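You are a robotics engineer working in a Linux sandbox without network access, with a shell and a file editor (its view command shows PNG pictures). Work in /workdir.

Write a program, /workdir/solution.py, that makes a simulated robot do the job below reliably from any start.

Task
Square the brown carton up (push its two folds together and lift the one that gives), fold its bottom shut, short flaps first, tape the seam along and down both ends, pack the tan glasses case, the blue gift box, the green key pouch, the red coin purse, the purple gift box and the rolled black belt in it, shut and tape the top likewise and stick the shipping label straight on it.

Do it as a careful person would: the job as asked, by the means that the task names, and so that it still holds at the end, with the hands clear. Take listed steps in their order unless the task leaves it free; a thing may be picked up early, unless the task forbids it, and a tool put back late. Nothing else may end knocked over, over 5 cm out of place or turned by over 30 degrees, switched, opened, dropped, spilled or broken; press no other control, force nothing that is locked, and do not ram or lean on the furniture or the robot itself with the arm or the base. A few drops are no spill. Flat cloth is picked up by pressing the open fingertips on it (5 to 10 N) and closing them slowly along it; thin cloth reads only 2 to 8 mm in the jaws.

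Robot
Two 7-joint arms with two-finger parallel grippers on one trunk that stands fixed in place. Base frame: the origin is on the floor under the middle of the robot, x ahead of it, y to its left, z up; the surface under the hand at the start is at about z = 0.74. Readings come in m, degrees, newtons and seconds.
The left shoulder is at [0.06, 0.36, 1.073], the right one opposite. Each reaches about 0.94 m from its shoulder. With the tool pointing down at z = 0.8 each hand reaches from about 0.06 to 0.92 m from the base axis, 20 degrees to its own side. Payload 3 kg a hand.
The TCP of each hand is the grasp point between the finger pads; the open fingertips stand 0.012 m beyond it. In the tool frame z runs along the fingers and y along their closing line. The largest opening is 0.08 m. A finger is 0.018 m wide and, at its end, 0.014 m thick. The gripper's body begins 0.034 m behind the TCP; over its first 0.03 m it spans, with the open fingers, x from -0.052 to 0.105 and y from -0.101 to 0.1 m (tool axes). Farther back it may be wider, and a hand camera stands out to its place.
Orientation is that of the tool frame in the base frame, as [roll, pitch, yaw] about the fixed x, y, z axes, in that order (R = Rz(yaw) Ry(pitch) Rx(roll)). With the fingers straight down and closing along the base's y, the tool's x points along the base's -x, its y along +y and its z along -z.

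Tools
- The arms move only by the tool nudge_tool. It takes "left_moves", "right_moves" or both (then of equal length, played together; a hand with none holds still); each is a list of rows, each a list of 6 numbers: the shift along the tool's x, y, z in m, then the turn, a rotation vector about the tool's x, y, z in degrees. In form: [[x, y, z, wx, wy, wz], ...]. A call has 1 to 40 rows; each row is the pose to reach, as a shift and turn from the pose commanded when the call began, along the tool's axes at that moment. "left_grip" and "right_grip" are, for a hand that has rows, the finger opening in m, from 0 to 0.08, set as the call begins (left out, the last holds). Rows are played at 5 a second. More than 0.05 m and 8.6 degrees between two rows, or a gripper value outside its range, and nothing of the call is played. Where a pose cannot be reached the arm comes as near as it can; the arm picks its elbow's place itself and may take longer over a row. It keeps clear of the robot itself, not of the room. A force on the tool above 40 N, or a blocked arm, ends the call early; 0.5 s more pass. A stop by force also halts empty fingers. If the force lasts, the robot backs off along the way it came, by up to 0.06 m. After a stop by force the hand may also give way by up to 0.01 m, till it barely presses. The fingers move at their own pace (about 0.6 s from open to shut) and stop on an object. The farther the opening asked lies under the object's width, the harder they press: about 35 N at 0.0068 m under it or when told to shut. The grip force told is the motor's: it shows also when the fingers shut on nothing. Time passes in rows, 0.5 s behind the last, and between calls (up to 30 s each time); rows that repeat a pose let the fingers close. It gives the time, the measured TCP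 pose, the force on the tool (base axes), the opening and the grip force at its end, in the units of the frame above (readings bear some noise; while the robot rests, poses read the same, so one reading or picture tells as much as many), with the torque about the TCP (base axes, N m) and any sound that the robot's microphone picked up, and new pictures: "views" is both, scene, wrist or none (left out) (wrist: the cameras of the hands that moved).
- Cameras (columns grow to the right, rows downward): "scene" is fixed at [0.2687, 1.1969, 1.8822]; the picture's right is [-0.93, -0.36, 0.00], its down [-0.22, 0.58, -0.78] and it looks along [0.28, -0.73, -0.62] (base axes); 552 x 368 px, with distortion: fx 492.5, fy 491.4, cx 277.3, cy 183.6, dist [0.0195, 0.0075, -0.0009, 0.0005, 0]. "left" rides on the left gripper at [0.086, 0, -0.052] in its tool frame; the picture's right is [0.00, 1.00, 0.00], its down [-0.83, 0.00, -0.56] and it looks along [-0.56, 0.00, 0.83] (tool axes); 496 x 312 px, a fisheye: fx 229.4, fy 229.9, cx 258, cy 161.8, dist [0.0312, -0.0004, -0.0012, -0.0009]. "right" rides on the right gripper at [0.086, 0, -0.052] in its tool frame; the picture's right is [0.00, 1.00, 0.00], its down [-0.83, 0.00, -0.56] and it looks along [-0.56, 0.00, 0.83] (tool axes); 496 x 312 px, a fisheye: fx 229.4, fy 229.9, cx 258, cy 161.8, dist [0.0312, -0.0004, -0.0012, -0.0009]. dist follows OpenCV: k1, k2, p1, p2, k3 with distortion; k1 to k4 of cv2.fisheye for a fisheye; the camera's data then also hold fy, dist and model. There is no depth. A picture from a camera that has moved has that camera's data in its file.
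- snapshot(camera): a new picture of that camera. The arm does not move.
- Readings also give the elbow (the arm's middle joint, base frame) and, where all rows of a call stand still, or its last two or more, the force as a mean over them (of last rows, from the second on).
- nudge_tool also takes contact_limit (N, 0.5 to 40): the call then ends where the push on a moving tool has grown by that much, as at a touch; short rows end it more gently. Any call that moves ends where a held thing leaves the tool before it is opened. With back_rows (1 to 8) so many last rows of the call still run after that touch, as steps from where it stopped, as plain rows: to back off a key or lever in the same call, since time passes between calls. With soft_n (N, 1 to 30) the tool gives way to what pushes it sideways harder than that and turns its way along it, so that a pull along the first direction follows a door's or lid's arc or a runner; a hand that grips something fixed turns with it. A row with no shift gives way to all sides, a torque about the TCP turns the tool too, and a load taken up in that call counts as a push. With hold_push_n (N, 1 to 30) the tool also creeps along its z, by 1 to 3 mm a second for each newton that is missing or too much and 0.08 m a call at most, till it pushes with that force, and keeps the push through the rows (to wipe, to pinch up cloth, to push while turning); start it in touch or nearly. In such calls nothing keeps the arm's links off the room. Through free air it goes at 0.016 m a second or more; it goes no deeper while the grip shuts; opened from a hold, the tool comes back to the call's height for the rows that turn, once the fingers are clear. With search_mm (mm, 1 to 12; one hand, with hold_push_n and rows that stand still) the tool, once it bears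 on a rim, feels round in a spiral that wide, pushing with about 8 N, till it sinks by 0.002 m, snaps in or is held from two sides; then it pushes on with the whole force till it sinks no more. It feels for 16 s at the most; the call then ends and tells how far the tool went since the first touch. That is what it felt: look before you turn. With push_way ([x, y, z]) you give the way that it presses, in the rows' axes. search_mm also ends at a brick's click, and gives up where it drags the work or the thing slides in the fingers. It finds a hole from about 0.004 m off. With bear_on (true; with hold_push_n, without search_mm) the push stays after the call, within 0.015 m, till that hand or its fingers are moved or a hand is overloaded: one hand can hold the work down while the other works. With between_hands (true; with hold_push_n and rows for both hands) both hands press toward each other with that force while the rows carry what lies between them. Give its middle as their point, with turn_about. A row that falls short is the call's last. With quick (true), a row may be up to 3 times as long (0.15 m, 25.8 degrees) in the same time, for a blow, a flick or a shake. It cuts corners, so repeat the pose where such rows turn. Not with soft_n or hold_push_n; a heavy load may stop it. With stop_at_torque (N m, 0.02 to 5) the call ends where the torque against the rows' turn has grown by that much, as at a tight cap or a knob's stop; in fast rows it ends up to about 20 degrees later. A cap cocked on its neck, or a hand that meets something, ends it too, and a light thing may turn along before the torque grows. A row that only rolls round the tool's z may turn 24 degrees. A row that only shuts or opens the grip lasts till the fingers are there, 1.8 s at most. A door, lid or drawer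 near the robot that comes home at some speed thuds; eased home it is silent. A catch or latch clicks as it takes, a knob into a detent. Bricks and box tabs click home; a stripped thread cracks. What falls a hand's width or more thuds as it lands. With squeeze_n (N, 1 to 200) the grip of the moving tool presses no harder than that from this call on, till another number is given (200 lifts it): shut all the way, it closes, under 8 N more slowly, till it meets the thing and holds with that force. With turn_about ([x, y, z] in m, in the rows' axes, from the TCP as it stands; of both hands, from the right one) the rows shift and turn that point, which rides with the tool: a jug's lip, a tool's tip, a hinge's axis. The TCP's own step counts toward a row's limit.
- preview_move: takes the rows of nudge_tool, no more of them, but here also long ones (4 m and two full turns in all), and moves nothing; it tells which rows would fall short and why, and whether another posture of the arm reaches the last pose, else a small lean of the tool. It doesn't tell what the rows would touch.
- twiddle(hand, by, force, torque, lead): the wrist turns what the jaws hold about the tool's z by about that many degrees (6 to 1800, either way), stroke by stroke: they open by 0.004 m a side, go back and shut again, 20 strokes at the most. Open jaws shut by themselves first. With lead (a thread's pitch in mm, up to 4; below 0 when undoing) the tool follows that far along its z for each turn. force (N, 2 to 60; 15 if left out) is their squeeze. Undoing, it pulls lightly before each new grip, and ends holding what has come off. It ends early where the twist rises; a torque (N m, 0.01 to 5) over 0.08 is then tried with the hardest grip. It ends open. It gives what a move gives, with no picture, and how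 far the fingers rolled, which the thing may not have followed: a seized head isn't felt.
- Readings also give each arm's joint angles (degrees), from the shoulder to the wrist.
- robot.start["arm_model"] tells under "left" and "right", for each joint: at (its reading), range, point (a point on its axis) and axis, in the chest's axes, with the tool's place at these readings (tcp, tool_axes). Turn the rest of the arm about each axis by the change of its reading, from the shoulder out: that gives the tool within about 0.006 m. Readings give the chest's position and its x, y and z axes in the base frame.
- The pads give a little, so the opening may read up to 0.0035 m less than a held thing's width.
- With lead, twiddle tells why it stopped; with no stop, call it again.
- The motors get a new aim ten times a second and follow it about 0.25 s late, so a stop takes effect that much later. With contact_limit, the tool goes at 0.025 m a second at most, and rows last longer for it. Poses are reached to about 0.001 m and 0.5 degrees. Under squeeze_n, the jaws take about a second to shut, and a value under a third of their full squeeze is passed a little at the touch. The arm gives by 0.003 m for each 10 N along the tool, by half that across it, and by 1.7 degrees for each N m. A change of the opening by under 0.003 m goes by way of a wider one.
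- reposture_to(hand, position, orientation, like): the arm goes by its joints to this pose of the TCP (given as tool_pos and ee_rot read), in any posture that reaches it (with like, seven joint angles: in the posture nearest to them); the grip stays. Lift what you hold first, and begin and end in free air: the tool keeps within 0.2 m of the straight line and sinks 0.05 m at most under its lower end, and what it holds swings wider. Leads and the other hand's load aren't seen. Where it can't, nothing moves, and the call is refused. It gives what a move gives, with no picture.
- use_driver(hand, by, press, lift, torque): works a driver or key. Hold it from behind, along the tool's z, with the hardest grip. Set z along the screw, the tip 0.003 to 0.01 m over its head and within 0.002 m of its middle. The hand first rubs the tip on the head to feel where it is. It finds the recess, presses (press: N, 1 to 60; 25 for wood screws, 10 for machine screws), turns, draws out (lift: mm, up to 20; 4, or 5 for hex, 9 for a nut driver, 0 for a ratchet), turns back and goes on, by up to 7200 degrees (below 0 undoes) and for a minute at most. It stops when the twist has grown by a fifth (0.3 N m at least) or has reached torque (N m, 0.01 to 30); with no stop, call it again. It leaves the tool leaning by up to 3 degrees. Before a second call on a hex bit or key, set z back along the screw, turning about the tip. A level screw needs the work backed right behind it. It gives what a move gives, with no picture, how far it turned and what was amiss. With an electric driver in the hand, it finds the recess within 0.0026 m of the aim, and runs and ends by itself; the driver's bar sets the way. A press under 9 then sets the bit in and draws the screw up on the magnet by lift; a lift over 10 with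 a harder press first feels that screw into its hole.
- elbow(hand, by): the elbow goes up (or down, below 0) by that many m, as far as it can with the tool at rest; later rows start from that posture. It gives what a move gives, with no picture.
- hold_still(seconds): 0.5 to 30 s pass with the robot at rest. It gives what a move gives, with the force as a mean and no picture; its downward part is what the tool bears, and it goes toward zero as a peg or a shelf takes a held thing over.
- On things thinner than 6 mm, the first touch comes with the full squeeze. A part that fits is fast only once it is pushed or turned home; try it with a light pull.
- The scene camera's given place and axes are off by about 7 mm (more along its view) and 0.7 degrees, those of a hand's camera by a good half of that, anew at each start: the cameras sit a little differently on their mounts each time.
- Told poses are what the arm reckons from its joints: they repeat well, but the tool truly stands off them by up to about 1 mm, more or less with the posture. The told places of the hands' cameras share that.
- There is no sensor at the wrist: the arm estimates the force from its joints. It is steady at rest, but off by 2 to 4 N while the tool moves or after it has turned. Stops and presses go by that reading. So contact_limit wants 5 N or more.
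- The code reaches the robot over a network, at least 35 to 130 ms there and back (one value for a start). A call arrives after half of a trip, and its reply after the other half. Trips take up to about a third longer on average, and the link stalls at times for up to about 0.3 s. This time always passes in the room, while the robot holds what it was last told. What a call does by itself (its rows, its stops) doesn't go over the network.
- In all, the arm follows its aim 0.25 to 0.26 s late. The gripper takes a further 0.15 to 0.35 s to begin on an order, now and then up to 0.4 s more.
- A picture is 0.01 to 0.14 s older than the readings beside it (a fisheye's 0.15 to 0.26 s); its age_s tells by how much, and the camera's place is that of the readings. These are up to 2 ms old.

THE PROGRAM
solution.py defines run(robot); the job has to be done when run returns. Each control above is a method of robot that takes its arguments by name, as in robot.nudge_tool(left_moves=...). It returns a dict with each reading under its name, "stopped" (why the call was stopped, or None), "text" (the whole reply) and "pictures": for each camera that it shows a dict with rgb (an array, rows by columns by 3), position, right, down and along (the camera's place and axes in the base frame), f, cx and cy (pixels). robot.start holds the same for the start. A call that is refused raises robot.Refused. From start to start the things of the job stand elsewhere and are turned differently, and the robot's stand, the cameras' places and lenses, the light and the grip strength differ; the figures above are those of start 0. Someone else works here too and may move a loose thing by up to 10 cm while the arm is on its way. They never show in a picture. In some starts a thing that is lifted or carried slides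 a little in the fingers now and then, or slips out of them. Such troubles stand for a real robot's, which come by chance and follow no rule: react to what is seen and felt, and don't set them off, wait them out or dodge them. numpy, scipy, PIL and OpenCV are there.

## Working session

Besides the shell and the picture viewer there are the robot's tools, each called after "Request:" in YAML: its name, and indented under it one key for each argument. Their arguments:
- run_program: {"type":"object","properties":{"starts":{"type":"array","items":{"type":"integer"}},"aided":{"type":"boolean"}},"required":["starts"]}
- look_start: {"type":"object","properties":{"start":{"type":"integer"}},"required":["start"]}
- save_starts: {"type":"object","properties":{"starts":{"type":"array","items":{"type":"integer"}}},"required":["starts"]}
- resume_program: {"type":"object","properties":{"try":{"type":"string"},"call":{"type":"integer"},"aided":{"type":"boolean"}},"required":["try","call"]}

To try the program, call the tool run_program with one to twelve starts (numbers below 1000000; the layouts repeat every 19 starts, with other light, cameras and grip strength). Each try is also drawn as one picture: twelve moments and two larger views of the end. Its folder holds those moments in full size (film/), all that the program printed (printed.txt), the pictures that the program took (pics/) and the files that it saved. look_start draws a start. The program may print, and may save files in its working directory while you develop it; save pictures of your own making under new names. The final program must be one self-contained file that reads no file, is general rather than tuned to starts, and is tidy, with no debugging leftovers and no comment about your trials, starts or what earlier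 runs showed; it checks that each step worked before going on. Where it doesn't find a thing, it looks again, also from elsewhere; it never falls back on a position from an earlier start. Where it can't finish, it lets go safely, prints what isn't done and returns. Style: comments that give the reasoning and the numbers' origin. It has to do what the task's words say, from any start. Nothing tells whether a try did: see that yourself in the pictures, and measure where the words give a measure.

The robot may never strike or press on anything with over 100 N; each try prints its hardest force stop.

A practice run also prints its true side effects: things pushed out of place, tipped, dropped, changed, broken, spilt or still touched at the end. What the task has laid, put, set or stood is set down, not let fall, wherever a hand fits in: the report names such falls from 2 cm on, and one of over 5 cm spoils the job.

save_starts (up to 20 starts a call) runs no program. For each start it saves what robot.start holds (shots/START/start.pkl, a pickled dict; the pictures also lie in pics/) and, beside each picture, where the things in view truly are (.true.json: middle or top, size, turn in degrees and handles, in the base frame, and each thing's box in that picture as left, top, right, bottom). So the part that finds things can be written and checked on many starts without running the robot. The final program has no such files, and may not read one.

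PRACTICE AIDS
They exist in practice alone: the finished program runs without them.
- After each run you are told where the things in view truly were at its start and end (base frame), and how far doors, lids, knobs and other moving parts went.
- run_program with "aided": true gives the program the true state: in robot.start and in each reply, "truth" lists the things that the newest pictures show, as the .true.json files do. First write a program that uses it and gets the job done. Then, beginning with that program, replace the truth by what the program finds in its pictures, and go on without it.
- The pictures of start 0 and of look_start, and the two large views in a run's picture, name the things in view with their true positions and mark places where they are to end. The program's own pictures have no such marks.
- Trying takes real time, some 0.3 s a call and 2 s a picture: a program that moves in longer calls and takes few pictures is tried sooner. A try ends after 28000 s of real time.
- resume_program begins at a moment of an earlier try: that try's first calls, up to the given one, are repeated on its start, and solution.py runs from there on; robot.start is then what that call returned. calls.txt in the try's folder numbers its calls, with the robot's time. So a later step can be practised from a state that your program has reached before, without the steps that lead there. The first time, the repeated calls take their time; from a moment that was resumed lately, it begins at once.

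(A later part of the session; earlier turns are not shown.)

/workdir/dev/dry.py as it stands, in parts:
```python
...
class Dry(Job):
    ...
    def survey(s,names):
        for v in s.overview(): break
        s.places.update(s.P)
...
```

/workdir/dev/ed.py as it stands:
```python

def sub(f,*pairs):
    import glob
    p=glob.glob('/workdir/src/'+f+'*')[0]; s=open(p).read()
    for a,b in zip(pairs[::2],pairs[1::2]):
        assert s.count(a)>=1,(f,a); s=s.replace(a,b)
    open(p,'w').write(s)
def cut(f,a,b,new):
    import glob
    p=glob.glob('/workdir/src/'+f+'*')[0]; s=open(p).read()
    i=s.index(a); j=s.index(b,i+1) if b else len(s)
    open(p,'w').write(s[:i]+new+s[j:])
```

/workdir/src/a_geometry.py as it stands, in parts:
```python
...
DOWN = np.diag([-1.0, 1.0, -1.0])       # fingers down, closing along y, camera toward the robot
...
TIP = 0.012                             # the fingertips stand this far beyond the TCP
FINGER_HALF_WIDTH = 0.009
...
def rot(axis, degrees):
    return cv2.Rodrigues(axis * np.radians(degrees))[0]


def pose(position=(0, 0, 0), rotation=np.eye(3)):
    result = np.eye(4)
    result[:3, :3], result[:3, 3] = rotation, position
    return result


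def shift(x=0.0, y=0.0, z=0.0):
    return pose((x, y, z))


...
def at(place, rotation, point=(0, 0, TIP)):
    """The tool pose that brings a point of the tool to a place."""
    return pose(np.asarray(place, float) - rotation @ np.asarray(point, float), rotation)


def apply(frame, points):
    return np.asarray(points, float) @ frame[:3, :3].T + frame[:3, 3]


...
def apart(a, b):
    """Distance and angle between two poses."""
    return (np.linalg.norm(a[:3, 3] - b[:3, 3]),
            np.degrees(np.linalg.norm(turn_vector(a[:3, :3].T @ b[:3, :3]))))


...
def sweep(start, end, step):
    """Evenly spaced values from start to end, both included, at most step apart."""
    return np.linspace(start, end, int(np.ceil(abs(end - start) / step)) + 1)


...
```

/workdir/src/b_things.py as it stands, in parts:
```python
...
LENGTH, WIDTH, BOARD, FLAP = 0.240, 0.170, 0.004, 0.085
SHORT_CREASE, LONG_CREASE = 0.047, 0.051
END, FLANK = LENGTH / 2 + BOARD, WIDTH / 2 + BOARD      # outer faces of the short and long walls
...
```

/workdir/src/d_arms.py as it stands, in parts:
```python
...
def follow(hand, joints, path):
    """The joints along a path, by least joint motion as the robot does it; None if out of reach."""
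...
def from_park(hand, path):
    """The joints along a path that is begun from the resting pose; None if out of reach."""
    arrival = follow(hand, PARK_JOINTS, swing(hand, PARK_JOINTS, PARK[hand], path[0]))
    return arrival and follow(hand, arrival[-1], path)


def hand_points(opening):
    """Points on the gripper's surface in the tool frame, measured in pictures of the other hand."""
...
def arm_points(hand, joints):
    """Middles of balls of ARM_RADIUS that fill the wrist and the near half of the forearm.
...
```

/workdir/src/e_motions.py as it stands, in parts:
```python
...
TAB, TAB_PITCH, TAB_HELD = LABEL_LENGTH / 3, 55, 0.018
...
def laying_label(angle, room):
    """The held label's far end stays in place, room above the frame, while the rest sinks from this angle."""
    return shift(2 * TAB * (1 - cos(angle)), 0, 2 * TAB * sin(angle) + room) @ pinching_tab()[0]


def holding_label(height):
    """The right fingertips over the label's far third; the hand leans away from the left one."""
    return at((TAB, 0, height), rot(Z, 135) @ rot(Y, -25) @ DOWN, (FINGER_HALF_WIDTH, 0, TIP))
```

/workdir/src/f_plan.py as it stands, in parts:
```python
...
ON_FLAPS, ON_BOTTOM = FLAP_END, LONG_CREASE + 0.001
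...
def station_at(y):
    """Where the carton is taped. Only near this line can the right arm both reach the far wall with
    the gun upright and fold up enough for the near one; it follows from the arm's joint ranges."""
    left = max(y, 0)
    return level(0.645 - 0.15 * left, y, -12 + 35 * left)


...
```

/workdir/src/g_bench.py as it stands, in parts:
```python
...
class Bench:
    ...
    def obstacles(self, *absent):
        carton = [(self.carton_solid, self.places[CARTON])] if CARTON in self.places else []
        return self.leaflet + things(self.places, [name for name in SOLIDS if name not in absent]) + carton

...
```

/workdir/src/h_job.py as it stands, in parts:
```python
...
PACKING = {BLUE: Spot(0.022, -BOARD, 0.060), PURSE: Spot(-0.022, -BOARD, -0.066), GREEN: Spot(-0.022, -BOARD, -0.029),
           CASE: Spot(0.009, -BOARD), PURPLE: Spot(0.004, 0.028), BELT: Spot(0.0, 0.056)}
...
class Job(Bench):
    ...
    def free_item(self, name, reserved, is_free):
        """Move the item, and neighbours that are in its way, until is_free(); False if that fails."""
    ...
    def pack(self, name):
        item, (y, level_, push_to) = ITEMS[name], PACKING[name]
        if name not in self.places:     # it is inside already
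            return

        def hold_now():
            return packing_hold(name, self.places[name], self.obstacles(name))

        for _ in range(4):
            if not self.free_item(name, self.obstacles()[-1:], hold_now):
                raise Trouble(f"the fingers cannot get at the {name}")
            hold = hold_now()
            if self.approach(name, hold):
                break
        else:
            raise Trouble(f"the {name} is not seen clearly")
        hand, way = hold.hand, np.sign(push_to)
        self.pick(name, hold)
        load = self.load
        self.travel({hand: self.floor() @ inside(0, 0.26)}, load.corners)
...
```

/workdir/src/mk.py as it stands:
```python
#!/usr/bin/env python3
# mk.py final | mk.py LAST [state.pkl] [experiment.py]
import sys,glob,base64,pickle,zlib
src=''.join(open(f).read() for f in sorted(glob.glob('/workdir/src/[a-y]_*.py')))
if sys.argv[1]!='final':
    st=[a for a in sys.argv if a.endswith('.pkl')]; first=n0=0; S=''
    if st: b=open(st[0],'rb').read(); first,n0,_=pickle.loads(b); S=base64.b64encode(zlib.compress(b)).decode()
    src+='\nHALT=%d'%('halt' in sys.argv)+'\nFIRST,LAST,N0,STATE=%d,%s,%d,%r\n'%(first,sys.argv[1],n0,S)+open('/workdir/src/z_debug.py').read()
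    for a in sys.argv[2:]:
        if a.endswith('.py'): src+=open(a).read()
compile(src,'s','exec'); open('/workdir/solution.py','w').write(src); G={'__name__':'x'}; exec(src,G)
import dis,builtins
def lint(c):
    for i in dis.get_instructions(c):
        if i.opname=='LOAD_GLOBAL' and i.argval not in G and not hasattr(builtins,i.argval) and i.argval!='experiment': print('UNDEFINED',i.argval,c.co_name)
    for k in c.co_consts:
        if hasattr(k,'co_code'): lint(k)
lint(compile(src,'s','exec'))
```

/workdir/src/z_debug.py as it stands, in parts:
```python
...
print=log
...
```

View /workdir/v/a.png

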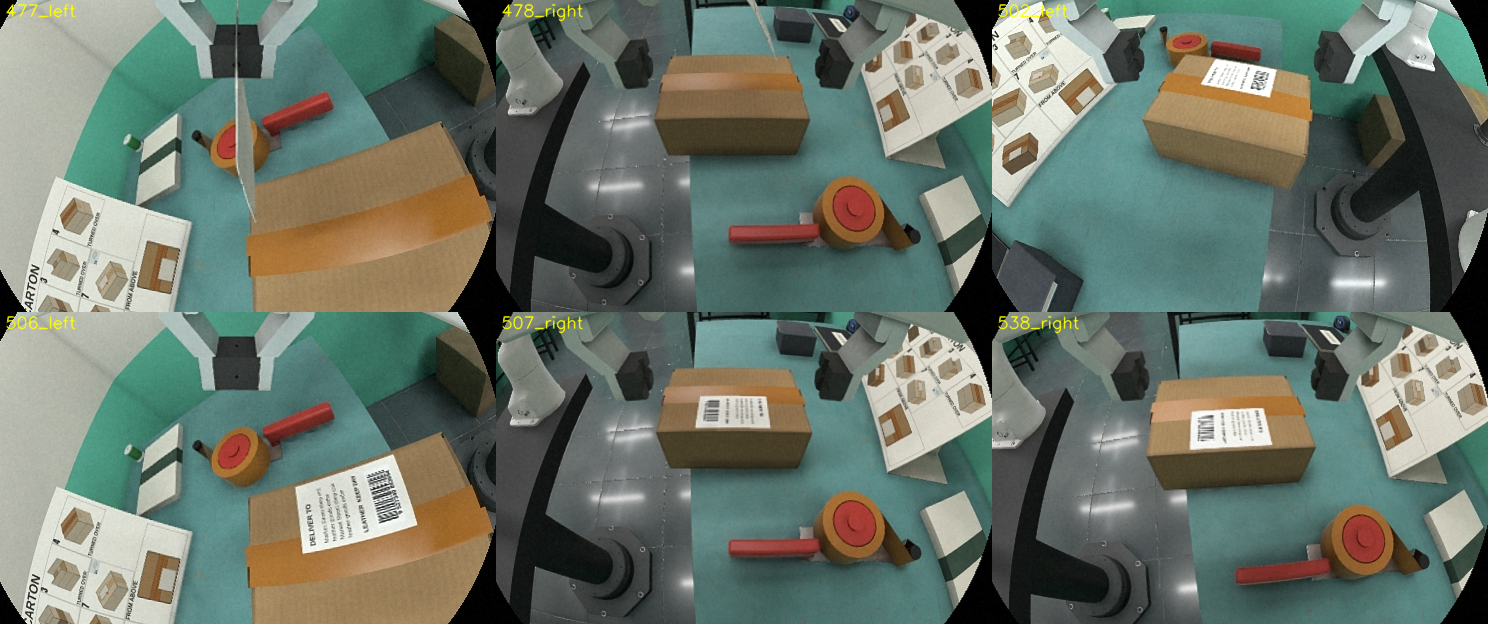

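```bash
cd /workdir; cat > dev/t16.py <<'E'
exec(open('/workdir/dev/off.py').read())
np.set_printoptions(suppress=True,precision=0)
for y,dx in ((-.08,0),(0,0),(.08,0),(.16,0),(.16,-.01),(.16,-.02),(.16,-.03)):
    st=shift(dx)@station_at(y); site=st@shift(z=ON_BOTTOM+LONG_CREASE)@shift(0,-FLANK/2,BOARD/2)
    path=[site@laying_label(65,.09)]+[site@laying_label(a,.001) for a in sweep(65,0,5)]
    q=from_park('left',path); q2=q and follow('left',q[-1],[path[-1]@shift(z=-.03)])
    print(y,dx,q and q[-1],q2 and q2[-1],path[-1][:3,3]*1000,path[-1][:3,2]*100)
E
python3 dev/t16.py; grep -h -A45 '^STEP 24 lay' runs/06*_start156/log.txt | cut -c1-130 | tail -24; grep -h SHORT runs/06*/log.txt | cut -c1-330 | head
```

```text
-0.08 0 [ 39.  37.   1. 103. -63.  18.  -5.] [ 39.  32.   2. 107. -62.  19.  -6.] [ 599. -116.  872.] [ 56. -12. -82.]
0 0 [ 38.  31.  -5. 113. -71.  10.  -0.] [ 37.  26.  -4. 118. -70.  11.  -2.] [599. -36. 872.] [ 56. -12. -82.]
0.08 0 [ 33.  25.  -7. 121. -86.   7.  12.] [ 33.  20.  -7. 126. -83.   8.   8.] [589.  42. 872.] [ 57.  -9. -82.]
0.16 0 [  23.   20.   -5.  127. -103.    6.   25.] [ 24.  15.  -5. 132. -98.   6.  19.] [579. 120. 872.] [ 57.  -6. -82.]
0.16 -0.01 [  21.   19.   -1.  128. -105.    7.   26.] [ 22.  14.  -2. 133. -99.   7.  20.] [569. 120. 872.] [ 57.  -6. -82.]
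0.16 -0.02 [  18.   18.    2.  130. -106.    9.   27.] [  19.   12.    1.  135. -101.    8.   22.] [559. 120. 872.] [ 57.  -6. -82.]
0.16 -0.03 [  16.   17.    5.  132. -108.   10.   29.] [  16.   11.    5.  136. -102.    9.   23.] [549. 120. 872.] [ 57.  -6. -82.]
 c44 t103 |R 620 217 916 F1,3,8 w80  SHORT right hand out of reach, approached as far as the arm can: row 11 (row 11: the arm is stretched; short by 0.007 m and 0.0 degrees)
 c162 t450 |R 364 247 1038 F7,2,-4 w22 T0.1,0.2,0.7 w21.8  SHORT right hand out of reach, approached as far as the arm can: row 10 (row 10: joint 5 at its end (1 is at the shoulder); short by 0.003 m and 0.0 degrees)
 c163 t450 |R 363 246 1040 F6,2,-4 w22 T0.0,0.2,0.6 w21.8  SHORT right hand out of reach, approached as far as the arm can: row 1 (row 1: joint 5 at its end (1 is at the shoulder); short by 0.006 m and 0.0 degrees)
 c164 t455 |L 628 277 1015 F0,-2,2 w80 |R 438 11 1055 F6,7,0 w80 snap, thud SHORT right hand out of reach, approached as far as the arm can: row 17 (row 17: joint 7 at its end (1 is at the shoulder); short by 0.015 m and 7.0 degrees)
 c223 t579 |R 855 -11 1126 F-1,-3,-8 w22 T0.2,0.1,-0.0 w21.9  SHORT right hand out of reach, approached as far as the arm can: row 6 (row 6: the arm is stretched; short by 0.021 m and 0.0 degrees)
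 c224 t580 |R 855 -11 1127 F-1,-3,-7 w22 T0.1,0.2,-0.2 w21.9  SHORT right hand out of reach, approached as far as the arm can: row 1 (row 1: the arm is stretched; short by 0.009 m and 0.0 degrees)
 c251 t639 |R 855 -11 1127 F-1,-2,-5 w22 T0.1,-0.2,-0.2 w21.9  SHORT right hand out of reach, approached as far as the arm can: row 6 (row 6: the arm is stretched; short by 0.021 m and 0.0 degrees)
 c252 t640 |R 856 -13 1128 F-3,0,-6 w22 T0.3,-0.1,-0.4 w21.9  SHORT right hand out of reach, approached as far as the arm can: row 1 (row 1: the arm is stretched; short by 0.009 m and 0.0 degrees)
 c279 t698 |R 856 -14 1125 F-1,-1,-6 w22 T-0.0,0.1,-0.1 w21.9  SHORT right hand out of reach, approached as far as the arm can: row 6 (row 6: the arm is stretched; short by 0.024 m and 0.0 degrees)
 c280 t699 |R 857 -14 1126 F-1,-1,-7 w22 T0.0,0.1,-0.3 w21.9  SHORT right hand out of reach, approached as far as the arm can: row 1 (row 1: the arm is stretched; short by 0.009 m and 0.0 degrees)
```

```bash
cd /workdir; cat > solution.py <<'E'
def run(robot):
    print(robot.start["text"])
E
```

```text
(no output)
```

Request:
resume_program:
  try: "072_start308"
  call: 439

```text
start 308: the program ran to its end; ended at 1125 s after 0 calls; force stops 0; side effects: order label is still touched; picture: runs/074_start308/film.png
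truly, at the start (base frame, m): brown carton middle [0.652, 0.251, 0.742], turned -68.0 degrees; tan glasses case middle [0.719, 0.694, 0.756], turned -99.0 degrees; brown carton inside top [0.61, 0.234, 0.828], turned -68.0 degrees; blue gift box middle [0.772, -0.292, 0.751], turned 25.0 degrees; green key pouch middle [0.603, -0.247, 0.751], turned -114.0 degrees; red coin purse middle [0.626, 0.457, 0.752], turned 143.0 degrees; purple gift box middle [0.926, -0.238, 0.754], turned 44.0 degrees; rolled black belt middle [0.87, 0.68, 0.755], turned 101.0 degrees; shipping label middle [0.839, 0.538, 0.815], turned -97.0 degrees; brown carton back bottom flap middle [0.629, 0.058, 0.752], turned to 0.0 degrees (shut 90.0, open 0.0); brown carton back wall middle [0.716, 0.093, 0.752], turned to 178.0 degrees (shut 90.0, open 0.0); brown carton front bottom flap middle [0.565, 0.215, 0.742], turned to 0.0 degrees (shut 90.0, open 0.0); brown carton left bottom flap middle [0.555, 0.249, 0.749], turned to 0.0 degrees (shut 90.0, open 0.0); red tape gun middle [0.755, -0.088, 0.769], turned -8.0 degrees; brown carton back top flap middle [0.803, 0.129, 0.752], turned to 0.0 degrees (shut 90.0, open 0.0); brown carton left wall middle [0.638, 0.283, 0.749], turned to 2.0 degrees (shut 90.0, open 0.0)
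truly, at the end (base frame, m): brown carton middle [0.619, 0.071, 0.792], turned 174.0 degrees; tan glasses case middle [0.614, 0.16, 0.759], turned -94.0 degrees; brown carton inside top [0.628, 0.157, 0.748], turned 174.0 degrees; blue gift box middle [0.535, 0.164, 0.758], turned 86.0 degrees; green key pouch middle [0.676, 0.154, 0.758], turned -94.0 degrees; red coin purse middle [0.721, 0.151, 0.759], turned -94.0 degrees; purple gift box middle [0.622, 0.157, 0.789], turned 84.0 degrees; rolled black belt middle [0.625, 0.158, 0.818], turned -75.0 degrees; shipping label middle [0.622, 0.114, 0.848], turned -96.0 degrees; brown carton front top flap middle [0.624, 0.114, 0.843], turned to 90.2 degrees (shut 90.0, open 0.0); brown carton left top flap middle [0.704, 0.148, 0.839], turned to 89.9 degrees (shut 90.0, open 0.0); brown carton right top flap middle [0.548, 0.167, 0.839], turned to 89.9 degrees (shut 90.0, open 0.0); brown carton back top flap middle [0.628, 0.201, 0.843], turned to 90.2 degrees (shut 90.0, open 0.0); brown carton left wall middle [0.747, 0.145, 0.792], turned to 88.2 degrees (shut 90.0, open 0.0); brown carton front bottom flap middle [0.624, 0.114, 0.742], turned to 90.0 degrees (shut 90.0, open 0.0); brown carton left bottom flap middle [0.704, 0.148, 0.745], turned to 89.7 degrees (shut 90.0, open 0.0)
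truly, parts that move: brown carton back bottom flap turns from 90 (shut) to 0 (open) degrees: 0 at the start, 0 to 90.1 on the way, 90 at the end; brown carton back wall turns from 90 (shut) to 0 (open) degrees: 178 at the start, 47.9 to 178 on the way, 91.8 at the end; brown carton front bottom flap turns from 90 (shut) to 0 (open) degrees: 0 at the start, 0 to 90.3 on the way, 90 at the end; brown carton left bottom flap turns from 90 (shut) to 0 (open) degrees: 0 at the start, 0 to 149.3 on the way, 89.7 at the end; brown carton back top flap turns from 90 (shut) to 0 (open) degrees: 0 at the start, -67 to 90.3 on the way, 90.2 at the end; brown carton left wall turns from 90 (shut) to 0 (open) degrees: 2 at the start, 2 to 132.1 on the way, 88.2 at the end; brown carton left top flap turns from 90 (shut) to 0 (open) degrees: 0 at the start, -68.4 to 142.7 on the way, 89.9 at the end; brown carton front top flap turns from 90 (shut) to 0 (open) degrees: 0 at the start, -67.3 to 90.3 on the way, 90.2 at the end
clock: 1125.0
left_tool_pos: [0.5701, 0.1187, 0.8943]
left_ee_rot: [145.0, -0.2, 84.1]
left_wrist_force: [0.5, -3.2, -0.3]
left_torque: [0.33, 0.12, 0.02]
left_grip_width: 0.0124
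left_grasp_force: 0.0
left_joint angles: [74.7, 26.8, -57.2, 136.2, -60.4, -11.6, -5.6]
left_elbow: [0.1749, 0.202, 1.335]
left hand out of reach, approached as far as the arm can: row 8 (row 8: the arm would meet the other arm; short by 0.003 m and 0.0 degrees)
right_tool_pos: [0.6583, 0.1123, 0.8601]
right_ee_rot: [-179.6, 24.9, -50.8]
right_wrist_force: [-3.6, -5.8, 9.0]
right_torque: [0.38, 0.25, -0.19]
right_grip_width: 0.0106
right_grasp_force: 0.8
right_joint angles: [17.0, 59.1, 26.1, 65.0, 2.9, 61.8, -98.8]
right_elbow: [0.3449, -0.235, 1.172]
left joints allow a turn about the tool's z of: [180.0, -150.0]
chest position: [-0.0001, -0.0002, 1.073]
chest axes: [[1.0, 0.0, 0.0002], [0.0, 1.0, 0.0001], [-0.0002, -0.0001, 1.0]]
```

```bash
cd /workdir; src/mk.py final; cat $(ls -d runs/074*)/printed.txt | cut -c1-400
```

```text
clock: 1125.0
left_tool_pos: [0.5701, 0.1187, 0.8943]
left_ee_rot: [145.0, -0.2, 84.1]
left_wrist_force: [0.5, -3.2, -0.3]
left_torque: [0.33, 0.12, 0.02]
left_grip_width: 0.0124
left_grasp_force: 0.0
left_joint angles: [74.7, 26.8, -57.2, 136.2, -60.4, -11.6, -5.6]
left_elbow: [0.1749, 0.202, 1.335]
left hand out of reach, approached as far as the arm can: row 8 (row 8: the arm would meet the other arm; short by 0.003 m and 0.0 degrees)
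right_tool_pos: [0.6583, 0.1123, 0.8601]
right_ee_rot: [-179.6, 24.9, -50.8]
right_wrist_force: [-3.6, -5.8, 9.0]
right_torque: [0.38, 0.25, -0.19]
right_grip_width: 0.0106
right_grasp_force: 0.8
right_joint angles: [17.0, 59.1, 26.1, 65.0, 2.9, 61.8, -98.8]
right_elbow: [0.3449, -0.235, 1.172]
left joints allow a turn about the tool's z of: [180.0, -150.0]
chest position: [-0.0001, -0.0002, 1.073]
chest axes: [[1.0, 0.0, 0.0002], [0.0, 1.0, 0.0001], [-0.0002, -0.0001, 1.0]]
```

```bash
cd /workdir; cat > dev/t16.py <<'E'
exec(open('/workdir/dev/off.py').read())
from scipy.spatial.distance import cdist
np.set_printoptions(suppress=True,precision=0,linewidth=150)
ql=np.array([74.7, 26.8, -57.2, 136.2, -60.4, -11.6, -5.6]); qr=np.array([17.0, 59.1, 26.1, 65.0, 2.9, 61.8, -98.8])
A=arm_points('left',ql); print(A*1000); print(arm_points('right',qr)*1000); print(cdist(A,arm_points('right',qr))*1000)
for y in (.16,-.08):
  st=station_at(y); site=st@shift(z=ON_BOTTOM+LONG_CREASE)@shift(0,-FLANK/2,BOARD/2)
  for a,l in ((135,25),(135,35),(135,40),(120,35),(150,35)):
    f=lambda h: at((TAB,0,h),rot(Z,a)@rot(Y,-l)@DOWN,(FINGER_HALF_WIDTH,0,TIP))
    w=site@pose((0,-.19,.2),rot(Z,90)@DOWN)
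    q=from_park('right',[w,site@shift(.03,-.03)@f(.06),site@f(-.008)])
    print(y,a,l,q and q[-1],q and round(cdist(A,arm_points('right',q[-1])).min()*1000),'lowest',np.sort(apply(f(0),hand_points(.01)[30:])[:,2])[0].round(3))
E
python3 dev/t16.py
```

```text
[[ 452.  131. 1064.]
 [ 454.  219. 1059.]
 [ 393.  218. 1016.]
 [ 353.  215. 1083.]
 [ 306.  211. 1144.]
 [ 301.  210. 1211.]]
[[ 713.   44. 1047.]
 [ 637.   -1. 1052.]
 [ 604.   58. 1083.]
 [ 554.   -5. 1099.]
 [ 500.  -59. 1119.]
 [ 477. -130. 1118.]]
[[275. 228. 169. 173. 203. 267.]
 [312. 286. 221. 248. 288. 354.]
 [366. 330. 273. 287. 314. 372.]
 [400. 358. 296. 298. 313. 368.]
 [451. 405. 341. 333. 334. 383.]
 [473. 428. 362. 350. 347. 394.]]
0.16 135 25 [ 18.  58.  25.  67.   5.  60. -99.] 162 lowest 0.013
0.16 135 35 [  15.   61.   27.   64.   12.   64. -105.] 197 lowest -0.007
0.16 135 40 [  14.   63.   28.   62.   16.   66. -107.] 212 lowest -0.017
0.16 120 35 [ 13.  55.  27.  77.  17.  49. -96.] 177 lowest -0.007
0.16 150 35 None None lowest -0.007
-0.08 135 25 [   6.   39.   11.   96.   20.   55. -121.] 326 lowest 0.013
-0.08 135 35 [   3.   42.   12.   92.   28.   63. -127.] 367 lowest -0.007
-0.08 135 40 [   2.   44.   12.   89.   31.   67. -129.] 385 lowest -0.017
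-0.08 120 35 [   3.   38.   12.  100.   36.   52. -120.] 359 lowest -0.007
-0.08 150 35 [   4.   47.   12.   83.   21.   73. -134.] 367 lowest -0.007
```

```bash
cd /workdir; python3 - <<'E'
exec(open('/workdir/dev/ed.py').read())
sub('e_','rot(Z, 135) @ rot(Y, -25) @ DOWN','rot(Z, 135) @ rot(Y, -31) @ DOWN','the hand leans away from the left one.','the hand leans so that the two forearms stay apart.')
sub('h_','''            if not self.free_item(name, self.obstacles()[-1:], hold_now):
''','''            if not self.free_item(name, self.obstacles()[-1:], hold_now):
                self.survey([other for other in PACKING if other in self.places])
''')
E
OMP_NUM_THREADS=1 python3 dev/dry.py "range(19)"; src/mk.py 25; mkdir -p /tmp/snap && cp -r src /tmp/snap/; (OMP_NUM_THREADS=1 nohup nice python3 dev/plan.py "list(range(500,690))+list(range(1000,1200))" > v/plan1.txt 2>&1 &)
```

```text
0 st-0.00 t37 sh5 1:l shipping@slide125 1, 2:l arm-carton@square_up216 -8 
1 st-0.00 t31 sh5 2:l arm-carton@square_up216 -5, 17:l arm-carton@pick87 -3 
2 st-0.00 t17 sh2 2:l arm-carton@square_up216 -8 
3 st-0.00 t24 sh3 2:l arm-carton@square_up216 -9 
4 st0.16 t24 sh3 2:l arm-carton@square_up216 -4 
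5 st0.07 t15 sh2 2:l arm-carton@square_up216 -4 
6 st-0.00 t32 sh3 2:l arm-carton@square_up216 -8 
7 st0.12 t19 sh2 2:l arm-carton@square_up216 -5 
8 st0.04 t33 sh3 2:l arm-carton@square_up216 -5 
9 st0.01 t38 sh4 2:l arm-carton@square_up216 -5 
10 st-0.00 t18 sh2 2:l arm-carton@square_up216 -9, 17:l shipping@pick95 0 
11 st0.03 t22 sh3 2:l arm-carton@square_up216 -5 
12 st0.03 t24 sh3 2:l arm-carton@square_up216 -5 
13 st0.01 t20 sh3 2:l arm-carton@square_up216 -6 
14 st0.04 t16 sh2 2:l arm-carton@square_up216 -4 
15 st-0.00 t14 sh2 2:l arm-carton@square_up216 -7 
16 st-0.00 t11 sh1 2:l arm-carton@square_up216 -6 
17 st0.05 t16 sh2 2:l arm-carton@square_up216 -5 
18 st-0.00 t11 sh1 2:l arm-carton@square_up216 -7 
```

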